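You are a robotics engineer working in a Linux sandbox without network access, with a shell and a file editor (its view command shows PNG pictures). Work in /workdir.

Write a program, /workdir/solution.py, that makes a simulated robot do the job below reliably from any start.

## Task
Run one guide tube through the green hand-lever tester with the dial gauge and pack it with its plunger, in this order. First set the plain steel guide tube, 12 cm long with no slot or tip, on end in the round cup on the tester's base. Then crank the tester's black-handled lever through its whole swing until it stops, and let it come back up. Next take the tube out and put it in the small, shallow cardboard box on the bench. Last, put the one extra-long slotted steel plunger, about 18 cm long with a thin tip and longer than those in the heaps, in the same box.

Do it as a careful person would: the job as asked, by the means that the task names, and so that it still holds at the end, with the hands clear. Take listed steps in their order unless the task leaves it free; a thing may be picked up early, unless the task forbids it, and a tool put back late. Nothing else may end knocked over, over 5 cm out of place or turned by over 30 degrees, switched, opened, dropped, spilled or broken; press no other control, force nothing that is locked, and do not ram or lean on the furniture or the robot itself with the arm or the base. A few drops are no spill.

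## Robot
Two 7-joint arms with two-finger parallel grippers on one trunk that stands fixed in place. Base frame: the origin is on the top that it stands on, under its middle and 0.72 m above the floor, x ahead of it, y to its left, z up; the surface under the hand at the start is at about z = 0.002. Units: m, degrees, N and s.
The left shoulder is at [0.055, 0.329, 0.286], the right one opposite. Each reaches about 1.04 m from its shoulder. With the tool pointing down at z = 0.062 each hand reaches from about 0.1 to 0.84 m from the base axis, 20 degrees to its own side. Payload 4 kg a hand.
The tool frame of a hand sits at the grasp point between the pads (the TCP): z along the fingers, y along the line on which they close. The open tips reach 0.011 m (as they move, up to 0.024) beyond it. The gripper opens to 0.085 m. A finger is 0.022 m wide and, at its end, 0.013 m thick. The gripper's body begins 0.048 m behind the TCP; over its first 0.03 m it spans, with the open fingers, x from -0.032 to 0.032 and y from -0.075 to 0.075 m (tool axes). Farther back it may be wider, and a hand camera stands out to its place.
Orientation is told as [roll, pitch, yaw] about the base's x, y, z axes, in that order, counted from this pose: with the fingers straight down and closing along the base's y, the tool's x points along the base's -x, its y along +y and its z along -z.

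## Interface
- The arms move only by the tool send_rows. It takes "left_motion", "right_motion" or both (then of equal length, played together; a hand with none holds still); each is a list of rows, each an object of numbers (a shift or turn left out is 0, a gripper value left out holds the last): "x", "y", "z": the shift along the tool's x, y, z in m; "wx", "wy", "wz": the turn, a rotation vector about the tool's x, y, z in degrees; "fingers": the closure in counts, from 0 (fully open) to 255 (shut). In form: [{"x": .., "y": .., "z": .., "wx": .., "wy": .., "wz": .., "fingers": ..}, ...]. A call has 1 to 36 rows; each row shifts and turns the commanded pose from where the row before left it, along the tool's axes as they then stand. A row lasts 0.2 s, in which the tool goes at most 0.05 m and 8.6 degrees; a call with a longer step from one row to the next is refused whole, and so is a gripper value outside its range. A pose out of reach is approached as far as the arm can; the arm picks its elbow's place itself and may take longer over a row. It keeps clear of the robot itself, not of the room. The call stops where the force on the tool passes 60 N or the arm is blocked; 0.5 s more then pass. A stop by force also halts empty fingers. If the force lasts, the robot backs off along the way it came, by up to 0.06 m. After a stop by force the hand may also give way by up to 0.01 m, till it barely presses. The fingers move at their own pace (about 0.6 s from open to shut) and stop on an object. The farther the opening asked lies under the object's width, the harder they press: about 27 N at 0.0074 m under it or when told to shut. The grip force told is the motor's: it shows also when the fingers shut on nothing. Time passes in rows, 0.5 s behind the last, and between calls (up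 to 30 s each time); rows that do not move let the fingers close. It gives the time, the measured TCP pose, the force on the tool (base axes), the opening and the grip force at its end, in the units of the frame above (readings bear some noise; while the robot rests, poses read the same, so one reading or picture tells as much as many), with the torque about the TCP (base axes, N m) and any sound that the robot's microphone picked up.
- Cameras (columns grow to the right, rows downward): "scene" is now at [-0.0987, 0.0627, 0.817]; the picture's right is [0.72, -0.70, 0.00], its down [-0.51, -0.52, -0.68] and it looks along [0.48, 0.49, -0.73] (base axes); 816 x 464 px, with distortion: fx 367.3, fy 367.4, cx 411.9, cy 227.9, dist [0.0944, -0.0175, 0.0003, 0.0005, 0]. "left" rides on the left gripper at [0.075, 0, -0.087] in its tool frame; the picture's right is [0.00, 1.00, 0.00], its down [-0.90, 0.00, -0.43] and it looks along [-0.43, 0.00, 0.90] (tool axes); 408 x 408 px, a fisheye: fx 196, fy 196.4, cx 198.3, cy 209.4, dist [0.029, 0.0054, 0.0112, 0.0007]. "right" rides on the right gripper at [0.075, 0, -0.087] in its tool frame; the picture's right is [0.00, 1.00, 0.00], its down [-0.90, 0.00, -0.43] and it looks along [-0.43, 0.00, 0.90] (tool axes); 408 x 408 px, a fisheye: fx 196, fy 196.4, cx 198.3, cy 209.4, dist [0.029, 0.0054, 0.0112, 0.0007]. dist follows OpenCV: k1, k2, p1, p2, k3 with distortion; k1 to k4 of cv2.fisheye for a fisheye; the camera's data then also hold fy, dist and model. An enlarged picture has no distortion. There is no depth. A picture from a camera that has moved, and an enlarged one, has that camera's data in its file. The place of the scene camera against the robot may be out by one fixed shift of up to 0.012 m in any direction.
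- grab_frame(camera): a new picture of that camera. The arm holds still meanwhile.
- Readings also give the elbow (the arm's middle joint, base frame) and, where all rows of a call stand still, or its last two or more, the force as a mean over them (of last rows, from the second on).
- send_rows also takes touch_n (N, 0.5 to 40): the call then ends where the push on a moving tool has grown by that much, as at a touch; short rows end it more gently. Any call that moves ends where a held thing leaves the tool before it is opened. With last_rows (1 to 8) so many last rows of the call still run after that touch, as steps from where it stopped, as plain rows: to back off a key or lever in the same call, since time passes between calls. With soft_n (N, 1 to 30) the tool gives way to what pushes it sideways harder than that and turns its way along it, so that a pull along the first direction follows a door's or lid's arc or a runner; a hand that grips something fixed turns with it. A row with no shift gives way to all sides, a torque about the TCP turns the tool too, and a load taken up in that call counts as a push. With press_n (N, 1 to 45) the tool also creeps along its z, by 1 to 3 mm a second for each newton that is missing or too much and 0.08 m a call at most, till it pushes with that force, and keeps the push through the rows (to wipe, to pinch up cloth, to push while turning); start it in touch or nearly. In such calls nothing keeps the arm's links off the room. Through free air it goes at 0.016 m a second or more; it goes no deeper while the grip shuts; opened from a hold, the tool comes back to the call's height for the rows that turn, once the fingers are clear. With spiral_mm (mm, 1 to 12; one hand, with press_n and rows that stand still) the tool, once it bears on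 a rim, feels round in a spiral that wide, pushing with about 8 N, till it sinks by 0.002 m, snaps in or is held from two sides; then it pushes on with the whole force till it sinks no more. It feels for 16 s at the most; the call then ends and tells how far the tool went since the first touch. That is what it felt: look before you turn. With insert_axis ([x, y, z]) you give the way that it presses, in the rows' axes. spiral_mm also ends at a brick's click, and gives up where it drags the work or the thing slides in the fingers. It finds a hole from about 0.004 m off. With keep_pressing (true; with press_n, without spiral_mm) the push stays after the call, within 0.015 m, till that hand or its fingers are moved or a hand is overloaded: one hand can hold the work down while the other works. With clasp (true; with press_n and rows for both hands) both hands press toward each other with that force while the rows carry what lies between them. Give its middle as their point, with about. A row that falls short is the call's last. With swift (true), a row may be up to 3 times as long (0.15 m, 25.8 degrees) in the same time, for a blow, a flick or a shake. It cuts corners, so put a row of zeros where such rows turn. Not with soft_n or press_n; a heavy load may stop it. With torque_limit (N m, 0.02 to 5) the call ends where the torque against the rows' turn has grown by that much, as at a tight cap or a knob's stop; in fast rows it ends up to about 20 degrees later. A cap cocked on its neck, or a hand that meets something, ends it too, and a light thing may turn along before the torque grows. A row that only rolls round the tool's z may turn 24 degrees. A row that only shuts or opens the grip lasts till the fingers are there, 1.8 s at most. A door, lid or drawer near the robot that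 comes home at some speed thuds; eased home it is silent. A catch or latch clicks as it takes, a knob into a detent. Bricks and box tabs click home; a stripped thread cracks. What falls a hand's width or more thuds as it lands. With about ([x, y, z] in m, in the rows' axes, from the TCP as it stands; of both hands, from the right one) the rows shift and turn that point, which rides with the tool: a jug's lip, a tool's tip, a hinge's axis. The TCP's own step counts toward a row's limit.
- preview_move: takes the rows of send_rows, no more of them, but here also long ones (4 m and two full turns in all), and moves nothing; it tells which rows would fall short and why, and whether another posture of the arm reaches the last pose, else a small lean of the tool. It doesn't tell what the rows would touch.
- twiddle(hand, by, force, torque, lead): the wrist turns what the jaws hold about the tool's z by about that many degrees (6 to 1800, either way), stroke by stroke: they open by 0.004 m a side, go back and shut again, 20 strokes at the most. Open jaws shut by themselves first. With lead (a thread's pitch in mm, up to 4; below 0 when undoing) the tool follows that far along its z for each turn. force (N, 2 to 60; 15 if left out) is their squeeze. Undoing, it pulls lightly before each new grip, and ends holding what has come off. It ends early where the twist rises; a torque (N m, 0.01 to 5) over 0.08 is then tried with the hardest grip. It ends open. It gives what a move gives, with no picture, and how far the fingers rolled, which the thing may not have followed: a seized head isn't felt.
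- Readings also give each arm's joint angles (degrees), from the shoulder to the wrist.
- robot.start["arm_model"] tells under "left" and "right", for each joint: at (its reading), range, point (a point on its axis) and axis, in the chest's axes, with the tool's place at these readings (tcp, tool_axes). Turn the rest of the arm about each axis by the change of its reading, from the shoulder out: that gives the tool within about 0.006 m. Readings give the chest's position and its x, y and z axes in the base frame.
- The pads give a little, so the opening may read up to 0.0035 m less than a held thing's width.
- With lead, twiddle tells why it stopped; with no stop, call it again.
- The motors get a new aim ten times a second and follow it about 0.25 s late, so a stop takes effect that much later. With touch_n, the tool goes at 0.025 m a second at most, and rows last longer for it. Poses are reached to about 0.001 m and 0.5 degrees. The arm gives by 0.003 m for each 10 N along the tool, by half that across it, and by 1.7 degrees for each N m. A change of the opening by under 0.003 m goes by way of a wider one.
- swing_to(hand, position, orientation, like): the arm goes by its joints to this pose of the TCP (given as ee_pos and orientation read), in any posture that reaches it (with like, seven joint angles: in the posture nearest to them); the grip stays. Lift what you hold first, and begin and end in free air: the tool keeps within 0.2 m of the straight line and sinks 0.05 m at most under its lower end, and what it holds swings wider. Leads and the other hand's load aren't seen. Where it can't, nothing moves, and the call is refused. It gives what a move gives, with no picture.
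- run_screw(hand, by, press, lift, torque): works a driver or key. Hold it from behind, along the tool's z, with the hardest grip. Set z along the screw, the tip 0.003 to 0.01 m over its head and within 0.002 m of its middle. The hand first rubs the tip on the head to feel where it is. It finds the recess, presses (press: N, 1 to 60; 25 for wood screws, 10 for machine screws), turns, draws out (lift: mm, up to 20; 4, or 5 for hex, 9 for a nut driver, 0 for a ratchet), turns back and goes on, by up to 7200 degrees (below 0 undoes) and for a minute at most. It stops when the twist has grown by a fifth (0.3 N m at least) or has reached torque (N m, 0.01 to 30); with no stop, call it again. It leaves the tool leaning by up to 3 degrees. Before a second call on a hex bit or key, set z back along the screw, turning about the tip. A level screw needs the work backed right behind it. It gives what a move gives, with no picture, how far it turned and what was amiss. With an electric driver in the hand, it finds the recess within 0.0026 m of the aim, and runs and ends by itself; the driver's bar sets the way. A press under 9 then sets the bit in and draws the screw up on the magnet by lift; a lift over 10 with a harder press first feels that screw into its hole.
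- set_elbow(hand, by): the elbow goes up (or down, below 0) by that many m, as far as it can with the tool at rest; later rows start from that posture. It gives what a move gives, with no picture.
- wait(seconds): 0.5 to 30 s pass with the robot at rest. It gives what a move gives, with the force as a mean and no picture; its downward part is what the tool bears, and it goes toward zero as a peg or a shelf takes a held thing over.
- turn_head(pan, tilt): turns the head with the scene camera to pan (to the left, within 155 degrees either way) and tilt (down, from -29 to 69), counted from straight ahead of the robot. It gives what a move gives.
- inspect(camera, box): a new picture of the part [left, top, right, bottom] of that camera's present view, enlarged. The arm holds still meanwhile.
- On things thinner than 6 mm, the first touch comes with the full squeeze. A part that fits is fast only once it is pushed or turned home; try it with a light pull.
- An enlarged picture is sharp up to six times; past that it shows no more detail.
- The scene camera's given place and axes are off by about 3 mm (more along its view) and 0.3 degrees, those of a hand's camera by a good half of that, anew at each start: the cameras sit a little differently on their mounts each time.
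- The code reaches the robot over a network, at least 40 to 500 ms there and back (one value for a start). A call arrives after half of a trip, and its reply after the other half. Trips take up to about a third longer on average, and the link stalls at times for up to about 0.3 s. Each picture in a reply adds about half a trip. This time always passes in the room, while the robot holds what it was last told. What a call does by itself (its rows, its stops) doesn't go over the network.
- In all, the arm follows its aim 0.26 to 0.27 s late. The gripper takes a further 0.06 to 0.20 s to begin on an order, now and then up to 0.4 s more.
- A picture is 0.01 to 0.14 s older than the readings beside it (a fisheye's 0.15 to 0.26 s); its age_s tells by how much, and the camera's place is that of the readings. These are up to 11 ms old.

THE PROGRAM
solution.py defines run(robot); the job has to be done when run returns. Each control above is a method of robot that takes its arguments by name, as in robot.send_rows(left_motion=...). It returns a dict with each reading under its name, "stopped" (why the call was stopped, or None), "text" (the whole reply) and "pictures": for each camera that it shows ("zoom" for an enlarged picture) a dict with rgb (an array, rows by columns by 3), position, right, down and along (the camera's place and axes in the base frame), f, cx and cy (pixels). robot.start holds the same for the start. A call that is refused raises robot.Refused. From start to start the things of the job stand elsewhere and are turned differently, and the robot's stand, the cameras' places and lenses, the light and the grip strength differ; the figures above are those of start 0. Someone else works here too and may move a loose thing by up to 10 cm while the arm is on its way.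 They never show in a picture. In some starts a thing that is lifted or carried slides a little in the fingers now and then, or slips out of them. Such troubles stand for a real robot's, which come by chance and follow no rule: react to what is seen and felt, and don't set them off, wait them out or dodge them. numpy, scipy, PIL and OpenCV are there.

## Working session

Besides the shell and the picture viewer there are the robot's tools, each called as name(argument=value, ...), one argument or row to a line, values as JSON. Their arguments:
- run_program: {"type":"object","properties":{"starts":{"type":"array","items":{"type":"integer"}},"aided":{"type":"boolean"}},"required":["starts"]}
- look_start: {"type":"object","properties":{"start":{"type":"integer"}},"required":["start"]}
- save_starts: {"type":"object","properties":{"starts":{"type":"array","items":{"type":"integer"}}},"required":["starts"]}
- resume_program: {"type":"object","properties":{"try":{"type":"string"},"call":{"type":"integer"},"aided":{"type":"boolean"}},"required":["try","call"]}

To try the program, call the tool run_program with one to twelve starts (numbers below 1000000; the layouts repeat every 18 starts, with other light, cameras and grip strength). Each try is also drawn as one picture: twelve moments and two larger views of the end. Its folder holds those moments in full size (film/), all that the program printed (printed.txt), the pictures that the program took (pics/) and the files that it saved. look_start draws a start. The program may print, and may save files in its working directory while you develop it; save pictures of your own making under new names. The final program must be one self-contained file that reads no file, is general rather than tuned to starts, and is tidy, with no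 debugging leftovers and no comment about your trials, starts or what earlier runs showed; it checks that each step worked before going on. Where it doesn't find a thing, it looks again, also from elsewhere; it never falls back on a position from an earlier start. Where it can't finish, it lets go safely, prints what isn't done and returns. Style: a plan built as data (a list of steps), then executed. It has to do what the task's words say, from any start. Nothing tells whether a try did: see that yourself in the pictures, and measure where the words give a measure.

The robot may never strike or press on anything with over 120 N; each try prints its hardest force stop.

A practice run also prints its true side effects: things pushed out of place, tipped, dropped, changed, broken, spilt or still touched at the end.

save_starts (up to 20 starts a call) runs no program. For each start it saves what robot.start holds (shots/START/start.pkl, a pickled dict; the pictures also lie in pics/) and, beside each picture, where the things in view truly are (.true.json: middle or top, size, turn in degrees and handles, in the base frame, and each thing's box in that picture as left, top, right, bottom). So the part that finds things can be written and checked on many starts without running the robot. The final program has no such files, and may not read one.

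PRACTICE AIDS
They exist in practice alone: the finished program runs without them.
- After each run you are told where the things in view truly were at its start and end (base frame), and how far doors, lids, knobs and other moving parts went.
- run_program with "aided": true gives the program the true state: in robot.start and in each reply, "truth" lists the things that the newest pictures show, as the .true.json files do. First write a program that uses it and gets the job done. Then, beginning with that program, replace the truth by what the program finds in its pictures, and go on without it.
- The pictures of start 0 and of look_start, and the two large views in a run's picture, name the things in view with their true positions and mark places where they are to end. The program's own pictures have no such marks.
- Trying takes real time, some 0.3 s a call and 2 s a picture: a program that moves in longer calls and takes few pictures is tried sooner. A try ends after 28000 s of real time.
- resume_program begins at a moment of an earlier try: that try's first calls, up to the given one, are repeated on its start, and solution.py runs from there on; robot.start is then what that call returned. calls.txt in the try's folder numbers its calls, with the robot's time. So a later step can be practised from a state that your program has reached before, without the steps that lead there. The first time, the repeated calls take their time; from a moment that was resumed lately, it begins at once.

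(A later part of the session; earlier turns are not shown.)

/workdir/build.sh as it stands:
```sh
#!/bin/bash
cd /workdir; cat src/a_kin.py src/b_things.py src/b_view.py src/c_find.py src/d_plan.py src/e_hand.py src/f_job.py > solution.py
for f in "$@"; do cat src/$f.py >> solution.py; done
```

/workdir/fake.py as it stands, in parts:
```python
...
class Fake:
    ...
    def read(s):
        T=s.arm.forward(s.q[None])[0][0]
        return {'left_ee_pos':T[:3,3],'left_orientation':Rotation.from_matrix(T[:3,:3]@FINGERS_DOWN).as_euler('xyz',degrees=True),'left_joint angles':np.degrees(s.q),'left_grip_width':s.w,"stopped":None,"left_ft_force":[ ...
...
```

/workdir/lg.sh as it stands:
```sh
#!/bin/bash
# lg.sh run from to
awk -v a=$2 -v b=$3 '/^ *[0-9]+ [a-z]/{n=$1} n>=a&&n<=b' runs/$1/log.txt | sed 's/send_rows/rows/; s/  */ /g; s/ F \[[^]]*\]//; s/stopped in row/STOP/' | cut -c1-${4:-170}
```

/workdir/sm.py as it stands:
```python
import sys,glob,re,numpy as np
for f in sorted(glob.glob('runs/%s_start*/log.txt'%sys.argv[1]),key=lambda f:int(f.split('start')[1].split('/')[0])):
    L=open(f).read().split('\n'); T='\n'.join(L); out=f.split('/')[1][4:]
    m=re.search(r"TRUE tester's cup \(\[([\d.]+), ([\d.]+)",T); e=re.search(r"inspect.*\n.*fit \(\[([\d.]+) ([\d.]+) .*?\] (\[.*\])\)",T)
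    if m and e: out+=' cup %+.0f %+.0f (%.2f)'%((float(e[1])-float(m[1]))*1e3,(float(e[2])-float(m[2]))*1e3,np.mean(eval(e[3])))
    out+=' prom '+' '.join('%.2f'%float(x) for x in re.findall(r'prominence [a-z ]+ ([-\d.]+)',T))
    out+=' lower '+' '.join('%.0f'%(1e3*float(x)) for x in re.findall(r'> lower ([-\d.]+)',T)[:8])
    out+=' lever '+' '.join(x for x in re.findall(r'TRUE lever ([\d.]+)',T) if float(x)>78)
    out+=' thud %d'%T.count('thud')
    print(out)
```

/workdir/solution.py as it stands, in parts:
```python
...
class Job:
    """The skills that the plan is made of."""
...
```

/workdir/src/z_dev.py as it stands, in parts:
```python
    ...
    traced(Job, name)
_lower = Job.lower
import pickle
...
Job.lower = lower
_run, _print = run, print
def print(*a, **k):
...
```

```bash
cd /workdir; ./lg.sh 015_start27 18 36 200; python3 sm.py 015
```

```text
 18 swing_to t56.7 [0.3566, 0.2109, 0.0979] [-0.1, 19.9, 0.3] w 0.0851 q [ -2 36 -26 109 9 57 151] 
 19 rows t57.9 [0.3566, 0.2109, 0.0978] [-0.1, 19.9, -0.2] w 0.0604 q [ -2 36 -26 109 9 57 151] 
 20 grab_frame pic 5
 > search ([0.2300 0.2406 0.0000 b90.0 p0.0] 0.505) 4.5s
 > fit ([0.2311 0.2417 0.0100 b90.5 p0.0] [0.364, 0.195, 0.491, 0.001, 0.482, 0.009, 0.396, 0.003, 0.443, 0.381, 0.393, 0.403]) 0.1s
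 > search ([0.3410 0.2076 0.0000 b0.0 p0.0] 0.598) 1.2s
 > fit ([0.3406 0.2073 0.0070 b0.3 p0.0] [0.37, 0.37, 0.553, 0.078, 0.519, 0.134, 0.447, 0.242]) 0.1s
 > spot_rod guide tube [0.3406 0.2073 0.0070 b0.3 p0.0] 5.9s
 21 rows t65.2 [0.3566, 0.2109, 0.0978] [-0.1, 19.9, -0.2] w 0.0343 q [ -2 36 -26 109 9 57 151] 
 22 rows t68.7 [0.3556, 0.2074, 0.0481] [-0.1, 19.9, 0.3] w 0.0343 q [ 0 42 -25 111 12 49 149] 
 23 rows t71.5 [0.3572, 0.2072, 0.0275] [0.3, 20.1, 0.5] w 0.0343 q [ 1 45 -24 111 13 47 148] 
 24 rows t72.5 [0.3573, 0.2072, 0.0276] [0.3, 20.1, 0.5] w 0.0145 q [ 1 45 -24 111 13 47 148] 
 TRUE guide tube ([0.341, 0.207, 0.007], 90.0, 90) in tool [ 0.0082 -0.0002 0.0249]
 25 rows t75.1 [0.3564, 0.2063, 0.0973] [0.0, 20.3, 0.4] w 0.0145 q [ -2 37 -28 108 10 57 150] 
 TRUE guide tube ([0.34, 0.206, 0.077], 89.0, 90) in tool [ 0.0083 -0.0002 0.0247]
#### INJECTED tilt
 26 rows t83.9 [0.4291, 0.4683, 0.1633] [0.1, -40.0, 134.8] w 0.0145 q [12 41 20 91 18 77 43] 
 TRUE guide tube ([0.422, 0.475, 0.139], -63.0, 150) in tool [0.0081 0.0003 0.0249]
 > bring_over ([[0.423, 0.474, 0.14, -44.994, -70.0], [0.359, 0.538, 0.14, -44.994, -90.0], [0.359, 0.538, 0.098, -44.994, -90.0]] False) 1.3s
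 27 rows t86.7 [0.3721, 0.5252, 0.159] [-0.5, -60.0, 135.5] w 0.0145 q [15 50 26 96 26 79 39] 
 TRUE guide tube ([0.36, 0.538, 0.139], -61.0, 170) in tool [ 0.0085 -0.0004 0.0252]
 HOLD guide tube [0.0075 0.0000 0.0249 b0.0 p30.0]
 28 inspect pic 6
 29 inspect pic 7
 30 inspect pic 8
 31 rows t89.0 [0.3709, 0.524, 0.1404] [-0.5, -60.1, 135.6] w 0.0145 q [15 52 25 96 26 77 38] STOP 7 (left hand): the force on the tool changed by as much 
 TRUE guide tube ([0.359, 0.536, 0.121], -61.0, 170) in tool [ 0.0084 -0. 0.0243]
 > lower 0.023 0.0s
 32 rows t90.8 [0.3724, 0.5249, 0.1584] [0.6, -59.7, 134.6] w 0.0145 q [15 50 25 96 26 79 40] 
 TRUE guide tube ([0.36, 0.537, 0.139], -61.0, 169) in tool [0.008 0.0001 0.0247]
 33 rows t92.4 [0.3772, 0.5215, 0.1581] [0.4, -60.2, 134.3] w 0.0145 q [15 51 25 95 26 80 39] 
 TRUE guide tube ([0.365, 0.534, 0.139], -61.0, 170) in tool [ 0.0079 -0.0002 0.0246]
 HOLD guide tube [0.0075 0.0000 0.0249 b0.0 p30.0]
 34 inspect pic 9
 35 inspect pic 10
 36 inspect pic 11
start23 cup +1 +2 (0.30) prom 0.00 0.77 1.08 1.02 0.72 lower -1 3 12 lever 78.4 79.8 80.0 80.0 thud 1
start25 cup -1 +1 (0.43) prom 0.00 0.00 0.00 0.76 0.99 1.03 0.78 lower -1 -2 4 12 lever 78.6 79.9 80.0 80.0 thud 2
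start26 cup +2 -0 (0.39) prom 0.00 1.00 1.00 1.00 1.00 1.00 1.00 1.00 1.00 1.00 lower -1 lever  thud 0
start27 cup -1 +3 (0.30) prom 0.00 1.00 0.90 0.92 1.00 0.99 0.98 0.99 0.98 lower 23 25 0 lever 78.8 80.0 80.0 80.0 thud 1
start28 cup -0 +3 (0.31) prom 0.00 0.00 0.00 0.71 0.90 0.89 0.86 lower 1 1 4 12 lever 79.2 80.0 80.0 thud 2
start29 cup +0 +0 (0.39) prom 0.00 1.00 0.94 1.05 1.00 lower -1 4 lever 78.4 79.8 80.0 80.0 thud 1
start30 cup +3 -1 (0.37) prom 0.00 1.00 0.82 0.88 1.00 lower 2 4 7 14 lever 78.3 79.7 80.0 80.0 thud 1
start31 cup +0 -0 (0.40) prom 0.00 0.71 1.13 1.14 0.70 0.00 0.00 lower -1 14 lever 78.5 80.0 80.0 80.0 thud 1
start32 cup +1 -2 (0.34) prom 0.00 1.00 1.09 1.09 1.00 lower 0 4 7 lever 78.5 79.9 80.0 80.0 thud 2
start33 cup -1 +3 (0.26) prom 0.00 0.75 1.08 1.10 0.66 0.00 0.00 0.00 0.00 lower 1 lever 78.5 80.0 80.0 80.0 thud 2
start34 cup +1 +1 (0.37) prom 0.00 0.00 0.00 1.00 0.96 0.99 1.00 lower -1 4 15 lever 78.4 79.8 80.0 80.0 thud 1
start35 cup +1 +1 (0.28) prom 0.00 1.00 0.85 0.92 1.00 lower 1 4 14 lever 78.4 79.8 80.0 80.0 thud 2
```

```bash
cd /workdir; cat > src/z_log.py <<'EOF'
EOF
python3 - <<'EOF'
s=open('/workdir/src/z_dev.py').read()
a=s.index('_lower = Job.lower'); b=s.index('_run, _print = run, print')
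open('/workdir/src/z_log.py','w').write(s[:a]+s[b:])
EOF
./build.sh z_log; python3 -c "import ast;ast.parse(open('solution.py').read())"
```

```text
(no output)
```

run_program(
  starts=[200,201,202,203,204,205,206,207,208,209,210,211],
)

```text
start 200: the program ran to its end; ended at 372 s after 126 calls; force stops 0; side effects: none; picture: runs/016_start200/film.png
truly, at the start (base frame, m): guide tube middle [0.291, 0.31, 0.007], turned 90.0 degrees; tester's cup top [0.31, 0.635, 0.039], turned 90.0 degrees; tester lever middle [0.253, 0.677, 0.445], turned to -0.0 degrees (shut 0.0, open 80.0); pack box top [0.572, 0.452, 0.004], turned -163.0 degrees; long plunger middle [0.18, 0.343, 0.01], turned -90.0 degrees; tester ram middle [0.31, 0.635, 0.334], slid to -0.0 (shut 0.0, open 0.06); small striker middle [0.469, -0.372, 0.042], turned -109.0 degrees; small striker middle [0.404, -0.275, 0.025], turned -49.0 degrees; slotted plunger middle [0.359, -0.445, 0.04], turned 60.0 degrees; slotted plunger middle [0.341, -0.233, 0.029], turned -85.0 degrees; slotted plunger middle [0.343, -0.326, 0.019], turned 73.0 degrees; slotted plunger middle [0.331, -0.373, 0.011], turned -55.0 degrees; wide chrome muzzle middle [0.359, -0.512, 0.053], turned 156.0 degrees; small striker middle [0.406, -0.291, 0.008], turned -119.0 degrees; thin tube middle [0.351, -0.281, 0.008], turned 72.0 degrees; slotted plunger middle [0.455, -0.454, 0.027], turned -155.0 degrees
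truly, at the end (base frame, m): guide tube middle [0.536, 0.455, 0.011], turned -37.0 degrees; tester's cup top [0.31, 0.635, 0.039], turned 90.0 degrees; tester lever middle [0.253, 0.677, 0.445], turned to -0.0 degrees (shut 0.0, open 80.0); pack box top [0.572, 0.456, 0.004], turned -161.0 degrees; long plunger middle [0.571, 0.454, 0.014], turned -30.0 degrees; small packing box middle [0.572, 0.456, 0.025], turned -161.0 degrees; oily rag middle [0.59, 0.618, 0.001]; punch plunger middle [0.554, 0.203, 0.014], slid to -0.0 (shut 0.0, open 0.018); spring punch middle [0.628, 0.201, 0.014], turned 89.0 degrees; tester ram middle [0.31, 0.635, 0.334], slid to 0.0 (shut 0.0, open 0.06); punch plunger middle [0.569, 0.171, 0.014], slid to -0.0 (shut 0.0, open 0.018); spring punch middle [0.643, 0.173, 0.014], turned 91.0 degrees; tester platen middle [0.31, 0.635, 0.041], slid to -0.0 (shut 0.0, open 0.006); punch plunger middle [0.559, 0.14, 0.014], slid to -0.0 (shut 0.0, open 0.018); spring punch middle [0.632, 0.144, 0.014], turned 93.0 degrees; small striker middle [0.469, -0.372, 0.042], turned -109.0 degrees
truly, parts that move: tester lever turns from 0 (shut) to 80 (open) degrees: -0 at the start, -0 to 80 on the way, -0 at the end; tester ram slides from 0 (shut) to 60 (open) mm: -0 at the start, -0 to 58 on the way, 0 at the end; tester platen slides from 0 (shut) to 6 (open) mm: -0 at the start, -0 to 0.2 on the way, -0 at the end; punch plunger slides from 0 (shut) to 18 (open) mm: -0 at the start, -0 to -0 on the way, -0 at the end; spring coils slides from 0 (shut) to 14 (open) mm: 0 at the start, 0 to 0 on the way, 0 at the end
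Done: find the tester and its cup
Done: set the guide tube on end in the cup
Done: crank the lever to its stop and let it come back up
Done: put the guide tube in the box
Done: put the long plunger in the box
Done: see that the guide tube is still in the box

start 201: the program ran to its end; ended at 308 s after 111 calls; force stops 0; side effects: none; picture: runs/016_start201/film.png
truly, at the start (base frame, m): guide tube middle [0.291, 0.26, 0.007], turned 90.0 degrees; tester's cup top [0.31, 0.585, 0.039], turned 90.0 degrees; tester lever middle [0.253, 0.627, 0.445], turned to -0.0 degrees (shut 0.0, open 80.0); pack box top [0.611, 0.28, 0.004], turned -17.0 degrees; long plunger middle [0.18, 0.293, 0.01], turned -90.0 degrees; tester ram middle [0.31, 0.585, 0.334], slid to -0.0 (shut 0.0, open 0.06); slotted plunger middle [0.341, -0.283, 0.029], turned -85.0 degrees; small striker middle [0.404, -0.325, 0.025], turned -49.0 degrees; slotted plunger middle [0.343, -0.376, 0.019], turned 73.0 degrees; small striker middle [0.469, -0.422, 0.042], turned -109.0 degrees; slotted plunger middle [0.289, -0.245, 0.023], turned 93.0 degrees; slotted plunger middle [0.338, -0.272, 0.014], turned -3.0 degrees; small striker middle [0.406, -0.341, 0.008], turned -119.0 degrees; thin tube middle [0.351, -0.331, 0.008], turned 72.0 degrees; slotted plunger middle [0.331, -0.423, 0.011], turned -55.0 degrees; slotted plunger middle [0.333, -0.291, 0.011], turned -98.0 degrees
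truly, at the end (base frame, m): guide tube middle [0.587, 0.299, 0.011], turned -74.0 degrees; tester's cup top [0.31, 0.585, 0.039], turned 90.0 degrees; tester lever middle [0.253, 0.627, 0.445], turned to -0.0 degrees (shut 0.0, open 80.0); pack box top [0.61, 0.279, 0.004], turned -17.0 degrees; long plunger middle [0.611, 0.276, 0.015], turned 101.0 degrees; small packing box middle [0.61, 0.279, 0.025], turned -17.0 degrees; punch plunger middle [0.554, 0.153, 0.014], slid to -0.0 (shut 0.0, open 0.018); spring punch middle [0.628, 0.151, 0.014], turned 89.0 degrees; punch plunger middle [0.569, 0.121, 0.014], slid to -0.0 (shut 0.0, open 0.018); spring punch middle [0.643, 0.123, 0.014], turned 91.0 degrees; punch plunger middle [0.559, 0.09, 0.014], slid to -0.0 (shut 0.0, open 0.018); spring punch middle [0.632, 0.094, 0.014], turned 93.0 degrees; spring punch middle [0.522, 0.013, 0.014], turned 92.0 degrees; clear bag middle [0.618, 0.011, 0.011]; slotted plunger middle [0.41, 0.047, 0.026], turned 80.0 degrees; slotted plunger middle [0.405, 0.058, 0.011], turned 73.0 degrees
truly, parts that move: tester lever turns from 0 (shut) to 80 (open) degrees: -0 at the start, -0 to 80 on the way, -0 at the end; tester ram slides from 0 (shut) to 60 (open) mm: -0 at the start, -0 to -0 on the way, -0 at the end; tester platen slides from 0 (shut) to 6 (open) mm: -0 at the start, -0 to 0.2 on the way, -0 at the end; punch plunger slides from 0 (shut) to 18 (open) mm: -0 at the start, -0 to -0 on the way, -0 at the end
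Done: find the tester and its cup
Done: set the guide tube on end in the cup
Done: crank the lever to its stop and let it come back up
Done: put the guide tube in the box
Done: put the long plunger in the box
Done: see that the guide tube is still in the box

start 202: the program ran to its end; ended at 326 s after 109 calls; force stops 0; side effects: none; picture: runs/016_start202/film.png
truly, at the start (base frame, m): guide tube middle [0.341, 0.21, 0.007], turned 90.0 degrees; tester's cup top [0.36, 0.535, 0.039], turned 90.0 degrees; tester lever middle [0.303, 0.577, 0.445], turned to -0.0 degrees (shut 0.0, open 80.0); pack box top [0.667, 0.327, 0.004], turned -61.0 degrees; long plunger middle [0.23, 0.243, 0.01], turned -90.0 degrees; tester ram middle [0.36, 0.535, 0.334], slid to -0.0 (shut 0.0, open 0.06); slotted plunger middle [0.391, -0.333, 0.029], turned -85.0 degrees; slotted plunger middle [0.339, -0.295, 0.023], turned 93.0 degrees; slotted plunger middle [0.291, -0.266, 0.024], turned 178.0 degrees; slotted plunger middle [0.443, -0.258, 0.022], turned 70.0 degrees; slotted plunger middle [0.388, -0.322, 0.014], turned -3.0 degrees; slotted plunger middle [0.383, -0.341, 0.011], turned -98.0 degrees; slotted plunger middle [0.357, -0.308, 0.011], turned 93.0 degrees; slotted plunger middle [0.393, -0.426, 0.019], turned 73.0 degrees; slotted plunger middle [0.405, -0.264, 0.017], turned 59.0 degrees; slotted plunger middle [0.342, -0.25, 0.027], turned 75.0 degrees
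truly, at the end (base frame, m): guide tube middle [0.661, 0.359, 0.011], turned -118.0 degrees; tester's cup top [0.36, 0.535, 0.039], turned 90.0 degrees; tester lever middle [0.303, 0.577, 0.445], turned to -0.0 degrees (shut 0.0, open 80.0); pack box top [0.665, 0.325, 0.004], turned -61.0 degrees; long plunger middle [0.665, 0.32, 0.015], turned 57.0 degrees; small packing box middle [0.665, 0.325, 0.025], turned -61.0 degrees; oily rag middle [0.64, 0.518, 0.001]; punch plunger middle [0.604, 0.103, 0.014], slid to -0.0 (shut 0.0, open 0.018); spring punch middle [0.678, 0.101, 0.014], turned 89.0 degrees; punch plunger middle [0.619, 0.071, 0.014], slid to -0.0 (shut 0.0, open 0.018); spring punch middle [0.693, 0.073, 0.014], turned 91.0 degrees; slotted plunger middle [0.391, -0.333, 0.029], turned -85.0 degrees; punch plunger middle [0.609, 0.04, 0.014], slid to -0.0 (shut 0.0, open 0.018); spring punch middle [0.682, 0.044, 0.014], turned 93.0 degrees; slotted plunger middle [0.339, -0.295, 0.023], turned 93.0 degrees; tester platen middle [0.36, 0.535, 0.041], slid to -0.0 (shut 0.0, open 0.006)
truly, parts that move: tester lever turns from 0 (shut) to 80 (open) degrees: -0 at the start, -0 to 80 on the way, -0 at the end; tester ram slides from 0 (shut) to 60 (open) mm: -0 at the start, -0 to -0 on the way, -0 at the end; tester platen slides from 0 (shut) to 6 (open) mm: -0 at the start, -0 to 0.2 on the way, -0 at the end; punch plunger slides from 0 (shut) to 18 (open) mm: -0 at the start, -0 to -0 on the way, -0 at the end
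Done: find the tester and its cup
Done: set the guide tube on end in the cup
Done: crank the lever to its stop and let it come back up
Done: put the guide tube in the box
Done: put the long plunger in the box
Done: see that the guide tube is still in the box

start 203: the program ran to its end; ended at 322 s after 110 calls; force stops 0; side effects: none; picture: runs/016_start203/film.png
truly, at the start (base frame, m): guide tube middle [0.341, 0.26, 0.007], turned 90.0 degrees; tester's cup top [0.36, 0.585, 0.039], turned 90.0 degrees; tester lever middle [0.303, 0.627, 0.445], turned to -0.0 degrees (shut 0.0, open 80.0); pack box top [0.654, 0.314, 0.004], turned -9.0 degrees; long plunger middle [0.23, 0.293, 0.01], turned -90.0 degrees; tester ram middle [0.36, 0.585, 0.334], slid to -0.0 (shut 0.0, open 0.06); slotted plunger middle [0.391, -0.283, 0.029], turned -85.0 degrees; slotted plunger middle [0.393, -0.376, 0.019], turned 73.0 degrees; slotted plunger middle [0.339, -0.245, 0.023], turned 93.0 degrees; small striker middle [0.454, -0.325, 0.025], turned -49.0 degrees; slotted plunger middle [0.383, -0.291, 0.011], turned -98.0 degrees; slotted plunger middle [0.346, -0.324, 0.011], turned -19.0 degrees; thin tube middle [0.401, -0.331, 0.008], turned 72.0 degrees; slotted plunger middle [0.388, -0.272, 0.014], turned -3.0 degrees; slotted plunger middle [0.298, -0.353, 0.011], turned 135.0 degrees; slotted plunger middle [0.381, -0.423, 0.011], turned -55.0 degrees
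truly, at the end (base frame, m): guide tube middle [0.625, 0.333, 0.011], turned -66.0 degrees; tester's cup top [0.36, 0.585, 0.039], turned 90.0 degrees; tester lever middle [0.303, 0.627, 0.445], turned to -0.0 degrees (shut 0.0, open 80.0); pack box top [0.654, 0.314, 0.004], turned -9.0 degrees; long plunger middle [0.656, 0.315, 0.014], turned -8.0 degrees; small packing box middle [0.654, 0.314, 0.025], turned -9.0 degrees; punch plunger middle [0.604, 0.153, 0.014], slid to -0.0 (shut 0.0, open 0.018); spring punch middle [0.678, 0.151, 0.014], turned 89.0 degrees; punch plunger middle [0.619, 0.121, 0.014], slid to -0.0 (shut 0.0, open 0.018); spring punch middle [0.693, 0.123, 0.014], turned 91.0 degrees; punch plunger middle [0.609, 0.09, 0.014], slid to -0.0 (shut 0.0, open 0.018); spring punch middle [0.682, 0.094, 0.014], turned 93.0 degrees; spring punch middle [0.572, 0.013, 0.014], turned 92.0 degrees; oily rag middle [0.64, 0.568, 0.001]; clear bag middle [0.668, 0.011, 0.011]; slotted plunger middle [0.46, 0.047, 0.026], turned 80.0 degrees
truly, parts that move: tester lever turns from 0 (shut) to 80 (open) degrees: -0 at the start, -0 to 80 on the way, -0 at the end; tester ram slides from 0 (shut) to 60 (open) mm: -0 at the start, -0 to 58 on the way, 0 at the end; tester platen slides from 0 (shut) to 6 (open) mm: -0 at the start, -0 to 0.2 on the way, -0 at the end; punch plunger slides from 0 (shut) to 18 (open) mm: -0 at the start, -0 to -0 on the way, -0 at the end
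Done: find the tester and its cup
Done: set the guide tube on end in the cup
Done: crank the lever to its stop and let it come back up
Done: put the guide tube in the box
Done: put the long plunger in the box
Done: see that the guide tube is still in the box

start 204: the program ran to its end; ended at 312 s after 111 calls; force stops 0; side effects: none; picture: runs/016_start204/film.png
truly, at the start (base frame, m): guide tube middle [0.291, 0.26, 0.007], turned 90.0 degrees; tester's cup top [0.31, 0.585, 0.039], turned 90.0 degrees; tester lever middle [0.253, 0.627, 0.445], turned to -0.0 degrees (shut 0.0, open 80.0); pack box top [0.596, 0.339, 0.004], turned 98.0 degrees; long plunger middle [0.18, 0.293, 0.01], turned -90.0 degrees; tester ram middle [0.31, 0.585, 0.334], slid to -0.0 (shut 0.0, open 0.06); slotted plunger middle [0.341, -0.283, 0.029], turned -85.0 degrees; small striker middle [0.404, -0.325, 0.025], turned -49.0 degrees; slotted plunger middle [0.343, -0.376, 0.019], turned 73.0 degrees; small striker middle [0.469, -0.422, 0.042], turned -109.0 degrees; slotted plunger middle [0.289, -0.245, 0.023], turned 93.0 degrees; slotted plunger middle [0.338, -0.272, 0.014], turned -3.0 degrees; small striker middle [0.406, -0.341, 0.008], turned -119.0 degrees; thin tube middle [0.351, -0.331, 0.008], turned 72.0 degrees; slotted plunger middle [0.331, -0.423, 0.011], turned -55.0 degrees; slotted plunger middle [0.333, -0.291, 0.011], turned -98.0 degrees
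truly, at the end (base frame, m): guide tube middle [0.605, 0.37, 0.011], turned -140.0 degrees; tester's cup top [0.31, 0.585, 0.039], turned 90.0 degrees; tester lever middle [0.253, 0.627, 0.445], turned to -0.0 degrees (shut 0.0, open 80.0); pack box top [0.596, 0.339, 0.004], turned 98.0 degrees; long plunger middle [0.598, 0.339, 0.015], turned -143.0 degrees; small packing box middle [0.596, 0.339, 0.025], turned 98.0 degrees; spring punch middle [0.628, 0.151, 0.014], turned 89.0 degrees; punch plunger middle [0.554, 0.153, 0.014], slid to -0.0 (shut 0.0, open 0.018); punch plunger middle [0.569, 0.121, 0.014], slid to -0.0 (shut 0.0, open 0.018); spring punch middle [0.643, 0.123, 0.014], turned 91.0 degrees; spring punch middle [0.632, 0.094, 0.014], turned 93.0 degrees; punch plunger middle [0.559, 0.09, 0.014], slid to -0.0 (shut 0.0, open 0.018); oily rag middle [0.59, 0.568, 0.001]; clear bag middle [0.618, 0.011, 0.011]; spring punch middle [0.522, 0.013, 0.014], turned 92.0 degrees; slotted plunger middle [0.341, -0.283, 0.029], turned -85.0 degrees
truly, parts that move: tester lever turns from 0 (shut) to 80 (open) degrees: -0 at the start, -0 to 80 on the way, -0 at the end; tester ram slides from 0 (shut) to 60 (open) mm: -0 at the start, -0 to 58 on the way, 0 at the end; tester platen slides from 0 (shut) to 6 (open) mm: -0 at the start, -0 to 0.4 on the way, -0 at the end; punch plunger slides from 0 (shut) to 18 (open) mm: -0 at the start, -0 to -0 on the way, -0 at the end
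Done: find the tester and its cup
Done: set the guide tube on end in the cup
Done: crank the lever to its stop and let it come back up
Done: put the guide tube in the box
Done: put the long plunger in the box
Done: see that the guide tube is still in the box

start 205: the program ran to its end; ended at 319 s after 112 calls; force stops 0; side effects: none; picture: runs/016_start205/film.png
truly, at the start (base frame, m): guide tube middle [0.341, 0.21, 0.007], turned 90.0 degrees; tester's cup top [0.36, 0.535, 0.039], turned 90.0 degrees; tester lever middle [0.303, 0.577, 0.445], turned to -0.0 degrees (shut 0.0, open 80.0); pack box top [0.652, 0.318, 0.004], turned -22.0 degrees; long plunger middle [0.23, 0.243, 0.01], turned -90.0 degrees; tester ram middle [0.36, 0.535, 0.334], slid to -0.0 (shut 0.0, open 0.06); slotted plunger middle [0.391, -0.333, 0.029], turned -85.0 degrees; slotted plunger middle [0.339, -0.295, 0.023], turned 93.0 degrees; slotted plunger middle [0.291, -0.266, 0.024], turned 178.0 degrees; slotted plunger middle [0.443, -0.258, 0.022], turned 70.0 degrees; slotted plunger middle [0.388, -0.322, 0.014], turned -3.0 degrees; slotted plunger middle [0.383, -0.341, 0.011], turned -98.0 degrees; slotted plunger middle [0.357, -0.308, 0.011], turned 93.0 degrees; slotted plunger middle [0.393, -0.426, 0.019], turned 73.0 degrees; slotted plunger middle [0.405, -0.264, 0.017], turned 59.0 degrees; slotted plunger middle [0.342, -0.25, 0.027], turned 75.0 degrees
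truly, at the end (base frame, m): guide tube middle [0.628, 0.339, 0.011], turned -80.0 degrees; tester's cup top [0.36, 0.535, 0.039], turned 90.0 degrees; tester lever middle [0.303, 0.577, 0.445], turned to -0.0 degrees (shut 0.0, open 80.0); pack box top [0.653, 0.316, 0.004], turned -22.0 degrees; long plunger middle [0.654, 0.318, 0.014], turned -8.0 degrees; small packing box middle [0.653, 0.316, 0.025], turned -22.0 degrees; punch plunger middle [0.604, 0.103, 0.014], slid to -0.0 (shut 0.0, open 0.018); oily rag middle [0.64, 0.518, 0.001]; spring punch middle [0.678, 0.101, 0.014], turned 89.0 degrees; punch plunger middle [0.619, 0.071, 0.014], slid to -0.0 (shut 0.0, open 0.018); spring punch middle [0.693, 0.073, 0.014], turned 91.0 degrees; punch plunger middle [0.609, 0.04, 0.014], slid to -0.0 (shut 0.0, open 0.018); spring punch middle [0.682, 0.044, 0.014], turned 93.0 degrees; slotted plunger middle [0.391, -0.333, 0.029], turned -85.0 degrees; slotted plunger middle [0.339, -0.295, 0.023], turned 93.0 degrees; tester platen middle [0.36, 0.535, 0.041], slid to -0.0 (shut 0.0, open 0.006)
truly, parts that move: tester lever turns from 0 (shut) to 80 (open) degrees: -0 at the start, -0 to 80 on the way, -0 at the end; tester ram slides from 0 (shut) to 60 (open) mm: -0 at the start, -0 to 58 on the way, 0 at the end; tester platen slides from 0 (shut) to 6 (open) mm: -0 at the start, -0 to 0.2 on the way, -0 at the end; punch plunger slides from 0 (shut) to 18 (open) mm: -0 at the start, -0 to -0 on the way, -0 at the end
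Done: find the tester and its cup
Done: set the guide tube on end in the cup
Done: crank the lever to its stop and let it come back up
Done: put the guide tube in the box
Done: put the long plunger in the box
Done: see that the guide tube is still in the box

start 206: the program ran to its end; ended at 296 s after 112 calls; force stops 0; side effects: none; picture: runs/016_start206/film.png
truly, at the start (base frame, m): guide tube middle [0.291, 0.26, 0.007], turned 90.0 degrees; tester's cup top [0.31, 0.585, 0.039], turned 90.0 degrees; tester lever middle [0.253, 0.627, 0.445], turned to -0.0 degrees (shut 0.0, open 80.0); pack box top [0.57, 0.429, 0.004], turned 11.0 degrees; long plunger middle [0.18, 0.293, 0.01], turned -90.0 degrees; tester ram middle [0.31, 0.585, 0.334], slid to -0.0 (shut 0.0, open 0.06); slotted plunger middle [0.341, -0.283, 0.029], turned -85.0 degrees; small striker middle [0.404, -0.325, 0.025], turned -49.0 degrees; slotted plunger middle [0.343, -0.376, 0.019], turned 73.0 degrees; small striker middle [0.469, -0.422, 0.042], turned -109.0 degrees; slotted plunger middle [0.289, -0.245, 0.023], turned 93.0 degrees; slotted plunger middle [0.338, -0.272, 0.014], turned -3.0 degrees; small striker middle [0.406, -0.341, 0.008], turned -119.0 degrees; thin tube middle [0.351, -0.331, 0.008], turned 72.0 degrees; slotted plunger middle [0.331, -0.423, 0.011], turned -55.0 degrees; slotted plunger middle [0.333, -0.291, 0.011], turned -98.0 degrees
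truly, at the end (base frame, m): guide tube middle [0.54, 0.435, 0.011], turned -46.0 degrees; tester's cup top [0.31, 0.585, 0.039], turned 90.0 degrees; tester lever middle [0.253, 0.627, 0.445], turned to -0.0 degrees (shut 0.0, open 80.0); pack box top [0.57, 0.429, 0.004], turned 11.0 degrees; long plunger middle [0.57, 0.428, 0.014], turned 52.0 degrees; small packing box middle [0.57, 0.429, 0.025], turned 11.0 degrees; oily rag middle [0.59, 0.568, 0.001]; tester platen middle [0.31, 0.585, 0.041], slid to -0.0 (shut 0.0, open 0.006); punch plunger middle [0.554, 0.153, 0.014], slid to -0.0 (shut 0.0, open 0.018); slotted plunger middle [0.341, -0.283, 0.029], turned -85.0 degrees; spring punch middle [0.628, 0.151, 0.014], turned 89.0 degrees; small striker middle [0.404, -0.325, 0.025], turned -49.0 degrees; slotted plunger middle [0.343, -0.376, 0.019], turned 73.0 degrees; small striker middle [0.469, -0.422, 0.042], turned -109.0 degrees; slotted plunger middle [0.289, -0.245, 0.023], turned 93.0 degrees; slotted plunger middle [0.338, -0.272, 0.014], turned -3.0 degrees
truly, parts that move: tester lever turns from 0 (shut) to 80 (open) degrees: -0 at the start, -0 to 80 on the way, -0 at the end; tester ram slides from 0 (shut) to 60 (open) mm: -0 at the start, -0 to 58 on the way, 0 at the end; tester platen slides from 0 (shut) to 6 (open) mm: -0 at the start, -0 to 0.2 on the way, -0 at the end; punch plunger slides from 0 (shut) to 18 (open) mm: -0 at the start, -0 to -0 on the way, -0 at the end
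Done: find the tester and its cup
Done: set the guide tube on end in the cup
Done: crank the lever to its stop and let it come back up
Done: put the guide tube in the box
Done: put the long plunger in the box
Done: see that the guide tube is still in the box

start 207: the program ran to its end; ended at 299 s after 110 calls; force stops 0; side effects: none; picture: runs/016_start207/film.png
truly, at the start (base frame, m): guide tube middle [0.341, 0.21, 0.007], turned 90.0 degrees; tester's cup top [0.36, 0.535, 0.039], turned 90.0 degrees; pack box top [0.683, 0.238, 0.004], turned -73.0 degrees; long plunger middle [0.23, 0.243, 0.01], turned -90.0 degrees; tester ram middle [0.36, 0.535, 0.334], slid to -0.0 (shut 0.0, open 0.06); slotted plunger middle [0.391, -0.333, 0.029], turned -85.0 degrees; slotted plunger middle [0.339, -0.295, 0.023], turned 93.0 degrees; slotted plunger middle [0.291, -0.266, 0.024], turned 178.0 degrees; slotted plunger middle [0.443, -0.258, 0.022], turned 70.0 degrees; slotted plunger middle [0.388, -0.322, 0.014], turned -3.0 degrees; slotted plunger middle [0.383, -0.341, 0.011], turned -98.0 degrees; slotted plunger middle [0.357, -0.308, 0.011], turned 93.0 degrees; slotted plunger middle [0.393, -0.426, 0.019], turned 73.0 degrees; slotted plunger middle [0.405, -0.264, 0.017], turned 59.0 degrees; slotted plunger middle [0.342, -0.25, 0.027], turned 75.0 degrees; slotted plunger middle [0.346, -0.374, 0.011], turned -19.0 degrees
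truly, at the end (base frame, m): guide tube middle [0.685, 0.268, 0.011], turned -131.0 degrees; tester's cup top [0.36, 0.535, 0.039], turned 90.0 degrees; tester lever middle [0.303, 0.577, 0.445], turned to -0.0 degrees (shut 0.0, open 80.0); pack box top [0.681, 0.237, 0.004], turned -74.0 degrees; long plunger middle [0.685, 0.232, 0.014], turned -160.0 degrees; small packing box middle [0.681, 0.237, 0.025], turned -74.0 degrees; punch plunger middle [0.604, 0.103, 0.014], slid to -0.0 (shut 0.0, open 0.018); spring punch middle [0.678, 0.101, 0.014], turned 89.0 degrees; punch plunger middle [0.619, 0.071, 0.014], slid to -0.0 (shut 0.0, open 0.018); spring punch middle [0.693, 0.073, 0.014], turned 91.0 degrees; spring punch middle [0.682, 0.044, 0.014], turned 93.0 degrees; punch plunger middle [0.609, 0.04, 0.014], slid to -0.0 (shut 0.0, open 0.018); oily rag middle [0.64, 0.518, 0.001]; clear bag middle [0.668, -0.039, 0.011]; slotted plunger middle [0.391, -0.333, 0.029], turned -85.0 degrees; spring punch middle [0.572, -0.037, 0.014], turned 92.0 degrees
truly, parts that move: tester ram slides from 0 (shut) to 60 (open) mm: -0 at the start, -0 to 58 on the way, 0 at the end; tester platen slides from 0 (shut) to 6 (open) mm: -0 at the start, -0 to 0.2 on the way, -0 at the end; punch plunger slides from 0 (shut) to 18 (open) mm: -0 at the start, -0 to -0 on the way, -0 at the end; tester lever turns from 0 (shut) to 80 (open) degrees: -0 at the start, -0 to 80 on the way, -0 at the end
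Done: find the tester and its cup
Done: set the guide tube on end in the cup
Done: crank the lever to its stop and let it come back up
Done: put the guide tube in the box
Done: put the long plunger in the box
Done: see that the guide tube is still in the box

start 208: the program ran to its end; ended at 291 s after 110 calls; force stops 0; side effects: none; picture: runs/016_start208/film.png
truly, at the start (base frame, m): guide tube middle [0.341, 0.21, 0.007], turned 90.0 degrees; tester's cup top [0.36, 0.535, 0.039], turned 90.0 degrees; pack box top [0.644, 0.303, 0.004], turned 31.0 degrees; long plunger middle [0.23, 0.243, 0.01], turned -90.0 degrees; tester ram middle [0.36, 0.535, 0.334], slid to -0.0 (shut 0.0, open 0.06); slotted plunger middle [0.391, -0.333, 0.029], turned -85.0 degrees; slotted plunger middle [0.339, -0.295, 0.023], turned 93.0 degrees; slotted plunger middle [0.291, -0.266, 0.024], turned 178.0 degrees; slotted plunger middle [0.443, -0.258, 0.022], turned 70.0 degrees; slotted plunger middle [0.388, -0.322, 0.014], turned -3.0 degrees; slotted plunger middle [0.383, -0.341, 0.011], turned -98.0 degrees; slotted plunger middle [0.357, -0.308, 0.011], turned 93.0 degrees; slotted plunger middle [0.393, -0.426, 0.019], turned 73.0 degrees; slotted plunger middle [0.405, -0.264, 0.017], turned 59.0 degrees; slotted plunger middle [0.342, -0.25, 0.027], turned 75.0 degrees; slotted plunger middle [0.346, -0.374, 0.011], turned -19.0 degrees
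truly, at the end (base frame, m): guide tube middle [0.612, 0.295, 0.011], turned -27.0 degrees; tester's cup top [0.36, 0.535, 0.039], turned 90.0 degrees; tester lever middle [0.303, 0.577, 0.445], turned to -0.0 degrees (shut 0.0, open 80.0); pack box top [0.644, 0.303, 0.004], turned 31.0 degrees; long plunger middle [0.648, 0.304, 0.014], turned 103.0 degrees; small packing box middle [0.644, 0.303, 0.025], turned 31.0 degrees; punch plunger middle [0.604, 0.103, 0.014], slid to -0.0 (shut 0.0, open 0.018); spring punch middle [0.678, 0.101, 0.014], turned 89.0 degrees; punch plunger middle [0.619, 0.071, 0.014], slid to -0.0 (shut 0.0, open 0.018); spring punch middle [0.693, 0.073, 0.014], turned 91.0 degrees; punch plunger middle [0.609, 0.04, 0.014], slid to -0.0 (shut 0.0, open 0.018); spring punch middle [0.682, 0.044, 0.014], turned 93.0 degrees; oily rag middle [0.64, 0.518, 0.001]; slotted plunger middle [0.391, -0.333, 0.029], turned -85.0 degrees; spring punch middle [0.572, -0.037, 0.014], turned 92.0 degrees; clear bag middle [0.668, -0.039, 0.011]
truly, parts that move: tester ram slides from 0 (shut) to 60 (open) mm: -0 at the start, -0 to 58 on the way, 0 at the end; tester platen slides from 0 (shut) to 6 (open) mm: -0 at the start, -0 to 0.2 on the way, -0 at the end; punch plunger slides from 0 (shut) to 18 (open) mm: -0 at the start, -0 to -0 on the way, -0 at the end; tester lever turns from 0 (shut) to 80 (open) degrees: -0 at the start, -0 to 80 on the way, -0 at the end
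Done: find the tester and its cup
Done: set the guide tube on end in the cup
Done: crank the lever to its stop and let it come back up
Done: put the guide tube in the box
Done: put the long plunger in the box
Done: see that the guide tube is still in the box

start 209: the program ran to its end; ended at 291 s after 110 calls; force stops 0; side effects: none; picture: runs/016_start209/film.png
truly, at the start (base frame, m): guide tube middle [0.291, 0.26, 0.007], turned 90.0 degrees; tester's cup top [0.31, 0.585, 0.039], turned 90.0 degrees; tester lever middle [0.253, 0.627, 0.445], turned to -0.0 degrees (shut 0.0, open 80.0); pack box top [0.629, 0.365, 0.004], turned -6.0 degrees; long plunger middle [0.18, 0.293, 0.01], turned -90.0 degrees; tester ram middle [0.31, 0.585, 0.334], slid to -0.0 (shut 0.0, open 0.06); slotted plunger middle [0.341, -0.283, 0.029], turned -85.0 degrees; small striker middle [0.404, -0.325, 0.025], turned -49.0 degrees; slotted plunger middle [0.343, -0.376, 0.019], turned 73.0 degrees; small striker middle [0.469, -0.422, 0.042], turned -109.0 degrees; slotted plunger middle [0.289, -0.245, 0.023], turned 93.0 degrees; slotted plunger middle [0.338, -0.272, 0.014], turned -3.0 degrees; small striker middle [0.406, -0.341, 0.008], turned -119.0 degrees; thin tube middle [0.351, -0.331, 0.008], turned 72.0 degrees; slotted plunger middle [0.331, -0.423, 0.011], turned -55.0 degrees; slotted plunger middle [0.333, -0.291, 0.011], turned -98.0 degrees
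truly, at the end (base frame, m): guide tube middle [0.599, 0.38, 0.011], turned -62.0 degrees; tester's cup top [0.31, 0.585, 0.039], turned 90.0 degrees; tester lever middle [0.253, 0.627, 0.445], turned to -0.0 degrees (shut 0.0, open 80.0); pack box top [0.629, 0.365, 0.004], turned -6.0 degrees; long plunger middle [0.63, 0.366, 0.014], turned 167.0 degrees; small packing box middle [0.629, 0.365, 0.025], turned -6.0 degrees; oily rag middle [0.59, 0.568, 0.001]; punch plunger middle [0.554, 0.153, 0.014], slid to -0.0 (shut 0.0, open 0.018); spring punch middle [0.628, 0.151, 0.014], turned 89.0 degrees; punch plunger middle [0.569, 0.121, 0.014], slid to -0.0 (shut 0.0, open 0.018); spring punch middle [0.643, 0.123, 0.014], turned 91.0 degrees; spring punch middle [0.632, 0.094, 0.014], turned 93.0 degrees; punch plunger middle [0.559, 0.09, 0.014], slid to -0.0 (shut 0.0, open 0.018); slotted plunger middle [0.341, -0.283, 0.029], turned -85.0 degrees; tester ram middle [0.31, 0.585, 0.334], slid to 0.0 (shut 0.0, open 0.06); small striker middle [0.404, -0.325, 0.025], turned -49.0 degrees
truly, parts that move: tester lever turns from 0 (shut) to 80 (open) degrees: -0 at the start, -0 to 80 on the way, -0 at the end; tester ram slides from 0 (shut) to 60 (open) mm: -0 at the start, -0 to 58 on the way, 0 at the end; tester platen slides from 0 (shut) to 6 (open) mm: -0 at the start, -0 to 0.2 on the way, -0 at the end; punch plunger slides from 0 (shut) to 18 (open) mm: -0 at the start, -0 to -0 on the way, -0 at the end
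Done: find the tester and its cup
Done: set the guide tube on end in the cup
Done: crank the lever to its stop and let it come back up
Done: put the guide tube in the box
Done: put the long plunger in the box
Done: see that the guide tube is still in the box

start 210: the program ran to its end; ended at 310 s after 112 calls; force stops 0; side effects: none; picture: runs/016_start210/film.png
truly, at the start (base frame, m): guide tube middle [0.291, 0.26, 0.007], turned 90.0 degrees; tester's cup top [0.31, 0.585, 0.039], turned 90.0 degrees; pack box top [0.614, 0.38, 0.004], turned 63.0 degrees; long plunger middle [0.18, 0.293, 0.01], turned -90.0 degrees; tester ram middle [0.31, 0.585, 0.334], slid to -0.0 (shut 0.0, open 0.06); slotted plunger middle [0.341, -0.283, 0.029], turned -85.0 degrees; small striker middle [0.404, -0.325, 0.025], turned -49.0 degrees; slotted plunger middle [0.343, -0.376, 0.019], turned 73.0 degrees; small striker middle [0.469, -0.422, 0.042], turned -109.0 degrees; slotted plunger middle [0.289, -0.245, 0.023], turned 93.0 degrees; slotted plunger middle [0.338, -0.272, 0.014], turned -3.0 degrees; small striker middle [0.406, -0.341, 0.008], turned -119.0 degrees; thin tube middle [0.351, -0.331, 0.008], turned 72.0 degrees; slotted plunger middle [0.331, -0.423, 0.011], turned -55.0 degrees; slotted plunger middle [0.333, -0.291, 0.011], turned -98.0 degrees; slotted plunger middle [0.428, -0.195, 0.028], turned 156.0 degrees
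truly, at the end (base frame, m): guide tube middle [0.642, 0.399, 0.011], turned -174.0 degrees; tester's cup top [0.31, 0.585, 0.039], turned 90.0 degrees; tester lever middle [0.253, 0.627, 0.445], turned to -0.0 degrees (shut 0.0, open 80.0); pack box top [0.615, 0.379, 0.004], turned 64.0 degrees; long plunger middle [0.622, 0.377, 0.014], turned -179.0 degrees; small packing box middle [0.615, 0.379, 0.025], turned 64.0 degrees; oily rag middle [0.59, 0.568, 0.001]; punch plunger middle [0.554, 0.153, 0.014], slid to -0.0 (shut 0.0, open 0.018); spring punch middle [0.628, 0.151, 0.014], turned 89.0 degrees; punch plunger middle [0.569, 0.121, 0.014], slid to -0.0 (shut 0.0, open 0.018); spring punch middle [0.643, 0.123, 0.014], turned 91.0 degrees; punch plunger middle [0.559, 0.09, 0.014], slid to -0.0 (shut 0.0, open 0.018); tester ram middle [0.31, 0.585, 0.334], slid to 0.0 (shut 0.0, open 0.06); spring punch middle [0.632, 0.094, 0.014], turned 93.0 degrees; slotted plunger middle [0.341, -0.283, 0.029], turned -85.0 degrees; small striker middle [0.404, -0.325, 0.025], turned -49.0 degrees
truly, parts that move: tester ram slides from 0 (shut) to 60 (open) mm: -0 at the start, -0 to 58 on the way, 0 at the end; tester platen slides from 0 (shut) to 6 (open) mm: -0 at the start, -0 to 0.2 on the way, -0 at the end; punch plunger slides from 0 (shut) to 18 (open) mm: -0 at the start, -0 to -0 on the way, -0 at the end; tester lever turns from 0 (shut) to 80 (open) degrees: -0 at the start, -0 to 80 on the way, -0 at the end
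Done: find the tester and its cup
Done: set the guide tube on end in the cup
Done: crank the lever to its stop and let it come back up
Done: put the guide tube in the box
Done: put the long plunger in the box
Done: see that the guide tube is still in the box

start 211: the program ran to its end; ended at 309 s after 112 calls; force stops 0; side effects: none; picture: runs/016_start211/film.png
truly, at the start (base frame, m): guide tube middle [0.341, 0.26, 0.007], turned 90.0 degrees; tester's cup top [0.36, 0.585, 0.039], turned 90.0 degrees; tester lever middle [0.303, 0.627, 0.445], turned to -0.0 degrees (shut 0.0, open 80.0); pack box top [0.625, 0.356, 0.004], turned -140.0 degrees; long plunger middle [0.23, 0.293, 0.01], turned -90.0 degrees; tester ram middle [0.36, 0.585, 0.334], slid to -0.0 (shut 0.0, open 0.06); slotted plunger middle [0.391, -0.283, 0.029], turned -85.0 degrees; slotted plunger middle [0.393, -0.376, 0.019], turned 73.0 degrees; slotted plunger middle [0.339, -0.245, 0.023], turned 93.0 degrees; small striker middle [0.454, -0.325, 0.025], turned -49.0 degrees; slotted plunger middle [0.383, -0.291, 0.011], turned -98.0 degrees; slotted plunger middle [0.346, -0.324, 0.011], turned -19.0 degrees; thin tube middle [0.401, -0.331, 0.008], turned 72.0 degrees; slotted plunger middle [0.388, -0.272, 0.014], turned -3.0 degrees; slotted plunger middle [0.298, -0.353, 0.011], turned 135.0 degrees; slotted plunger middle [0.381, -0.423, 0.011], turned -55.0 degrees
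truly, at the end (base frame, m): guide tube middle [0.654, 0.363, 0.011], turned 164.0 degrees; tester's cup top [0.36, 0.585, 0.039], turned 90.0 degrees; tester lever middle [0.303, 0.627, 0.445], turned to -0.0 degrees (shut 0.0, open 80.0); pack box top [0.625, 0.356, 0.004], turned -139.0 degrees; long plunger middle [0.628, 0.355, 0.014], turned 157.0 degrees; small packing box middle [0.625, 0.356, 0.025], turned -139.0 degrees; punch plunger middle [0.604, 0.153, 0.014], slid to -0.0 (shut 0.0, open 0.018); spring punch middle [0.678, 0.151, 0.014], turned 89.0 degrees; oily rag middle [0.64, 0.568, 0.001]; punch plunger middle [0.619, 0.121, 0.014], slid to -0.0 (shut 0.0, open 0.018); spring punch middle [0.693, 0.123, 0.014], turned 91.0 degrees; punch plunger middle [0.609, 0.09, 0.014], slid to -0.0 (shut 0.0, open 0.018); spring punch middle [0.682, 0.094, 0.014], turned 93.0 degrees; tester platen middle [0.36, 0.585, 0.041], slid to -0.0 (shut 0.0, open 0.006); slotted plunger middle [0.391, -0.283, 0.029], turned -85.0 degrees; slotted plunger middle [0.393, -0.376, 0.019], turned 73.0 degrees
truly, parts that move: tester lever turns from 0 (shut) to 80 (open) degrees: -0 at the start, -0 to 80 on the way, -0 at the end; tester ram slides from 0 (shut) to 60 (open) mm: -0 at the start, -0 to 58 on the way, 0 at the end; tester platen slides from 0 (shut) to 6 (open) mm: -0 at the start, -0 to 0.2 on the way, -0 at the end; punch plunger slides from 0 (shut) to 18 (open) mm: -0 at the start, -0 to -0 on the way, -0 at the end
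Done: find the tester and its cup
Done: set the guide tube on end in the cup
Done: crank the lever to its stop and let it come back up
Done: put the guide tube in the box
Done: put the long plunger in the box
Done: see that the guide tube is still in the box
```

```bash
cd /workdir; for s in 30 34 35 31; do echo $s; grep "TRUE lever" runs/015_start$s/log.txt | tr '\n' ' ' | sed 's/  */ /g; s/TRUE lever//g'; echo; done; ls runs/016_start201 runs/016_start201/film; python3 sm.py 016; grep -h "####" runs/016_*/log.txt | grep -v Done
```

```text
30
  0.8 []  76.9 []  78.3 []  79.7 []  80.0 []  80.0 []  6.2 []  1.8 [] 
34
  76.8 []  78.4 []  79.8 []  80.0 []  80.0 []  5.4 []  1.0 [] 
35
  76.9 [0.0558]  78.4 [0.0569]  79.8 [0.0578]  80.0 [0.058]  80.0 [0.058]  5.5 [0.004]  1.1 [0.0008] 
31
  76.9 [0.0558]  78.5 [0.0569]  80.0 [0.058]  80.0 [0.058]  80.0 [0.058]  5.3 [0.0039]  0.6 [0.0005] 
runs/016_start201:
calls.txt
film
film.png
log.txt
pics
printed.txt
solution.py

runs/016_start201/film:
00_0s.png
01_38s.png
02_59s.png
03_83s.png
04_96s.png
05_121s.png
06_136s.png
07_166s.png
08_188s.png
09_230s.png
10_262s.png
11_308s.png
start200 prom 0.00 1.00 1.17 1.18 1.00 lower 0 4 2 9 lever  thud 1
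start201 prom 0.00 1.00 0.92 0.98 1.00 lower -0 4 15 lever  thud 1
start202 prom 0.00 0.82 0.96 1.07 0.81 lower -3 4 11 lever  thud 1
start203 prom 0.00 0.76 1.12 1.13 0.74 lower -0 4 13 lever  thud 1
start204 prom 0.00 1.00 0.94 0.97 1.00 lower -1 4 13 lever  thud 1
start205 prom 0.00 0.63 0.93 0.93 0.66 lower 2 4 11 lever  thud 1
start206 prom 0.00 1.00 0.95 1.00 1.00 lower -3 4 13 lever  thud 1
start207 prom 0.00 0.92 0.95 0.99 0.72 lower 0 7 11 lever  thud 1
start208 prom 0.00 0.71 0.84 0.95 0.82 lower 1 4 12 lever  thud 1
start209 prom 0.00 1.00 0.97 1.02 1.00 lower 1 4 15 lever  thud 1
start210 prom 0.00 1.00 0.90 0.99 1.00 lower 1 4 15 lever  thud 1
start211 prom 0.00 0.85 1.14 1.12 0.91 lower -1 4 13 lever  thud 1
```

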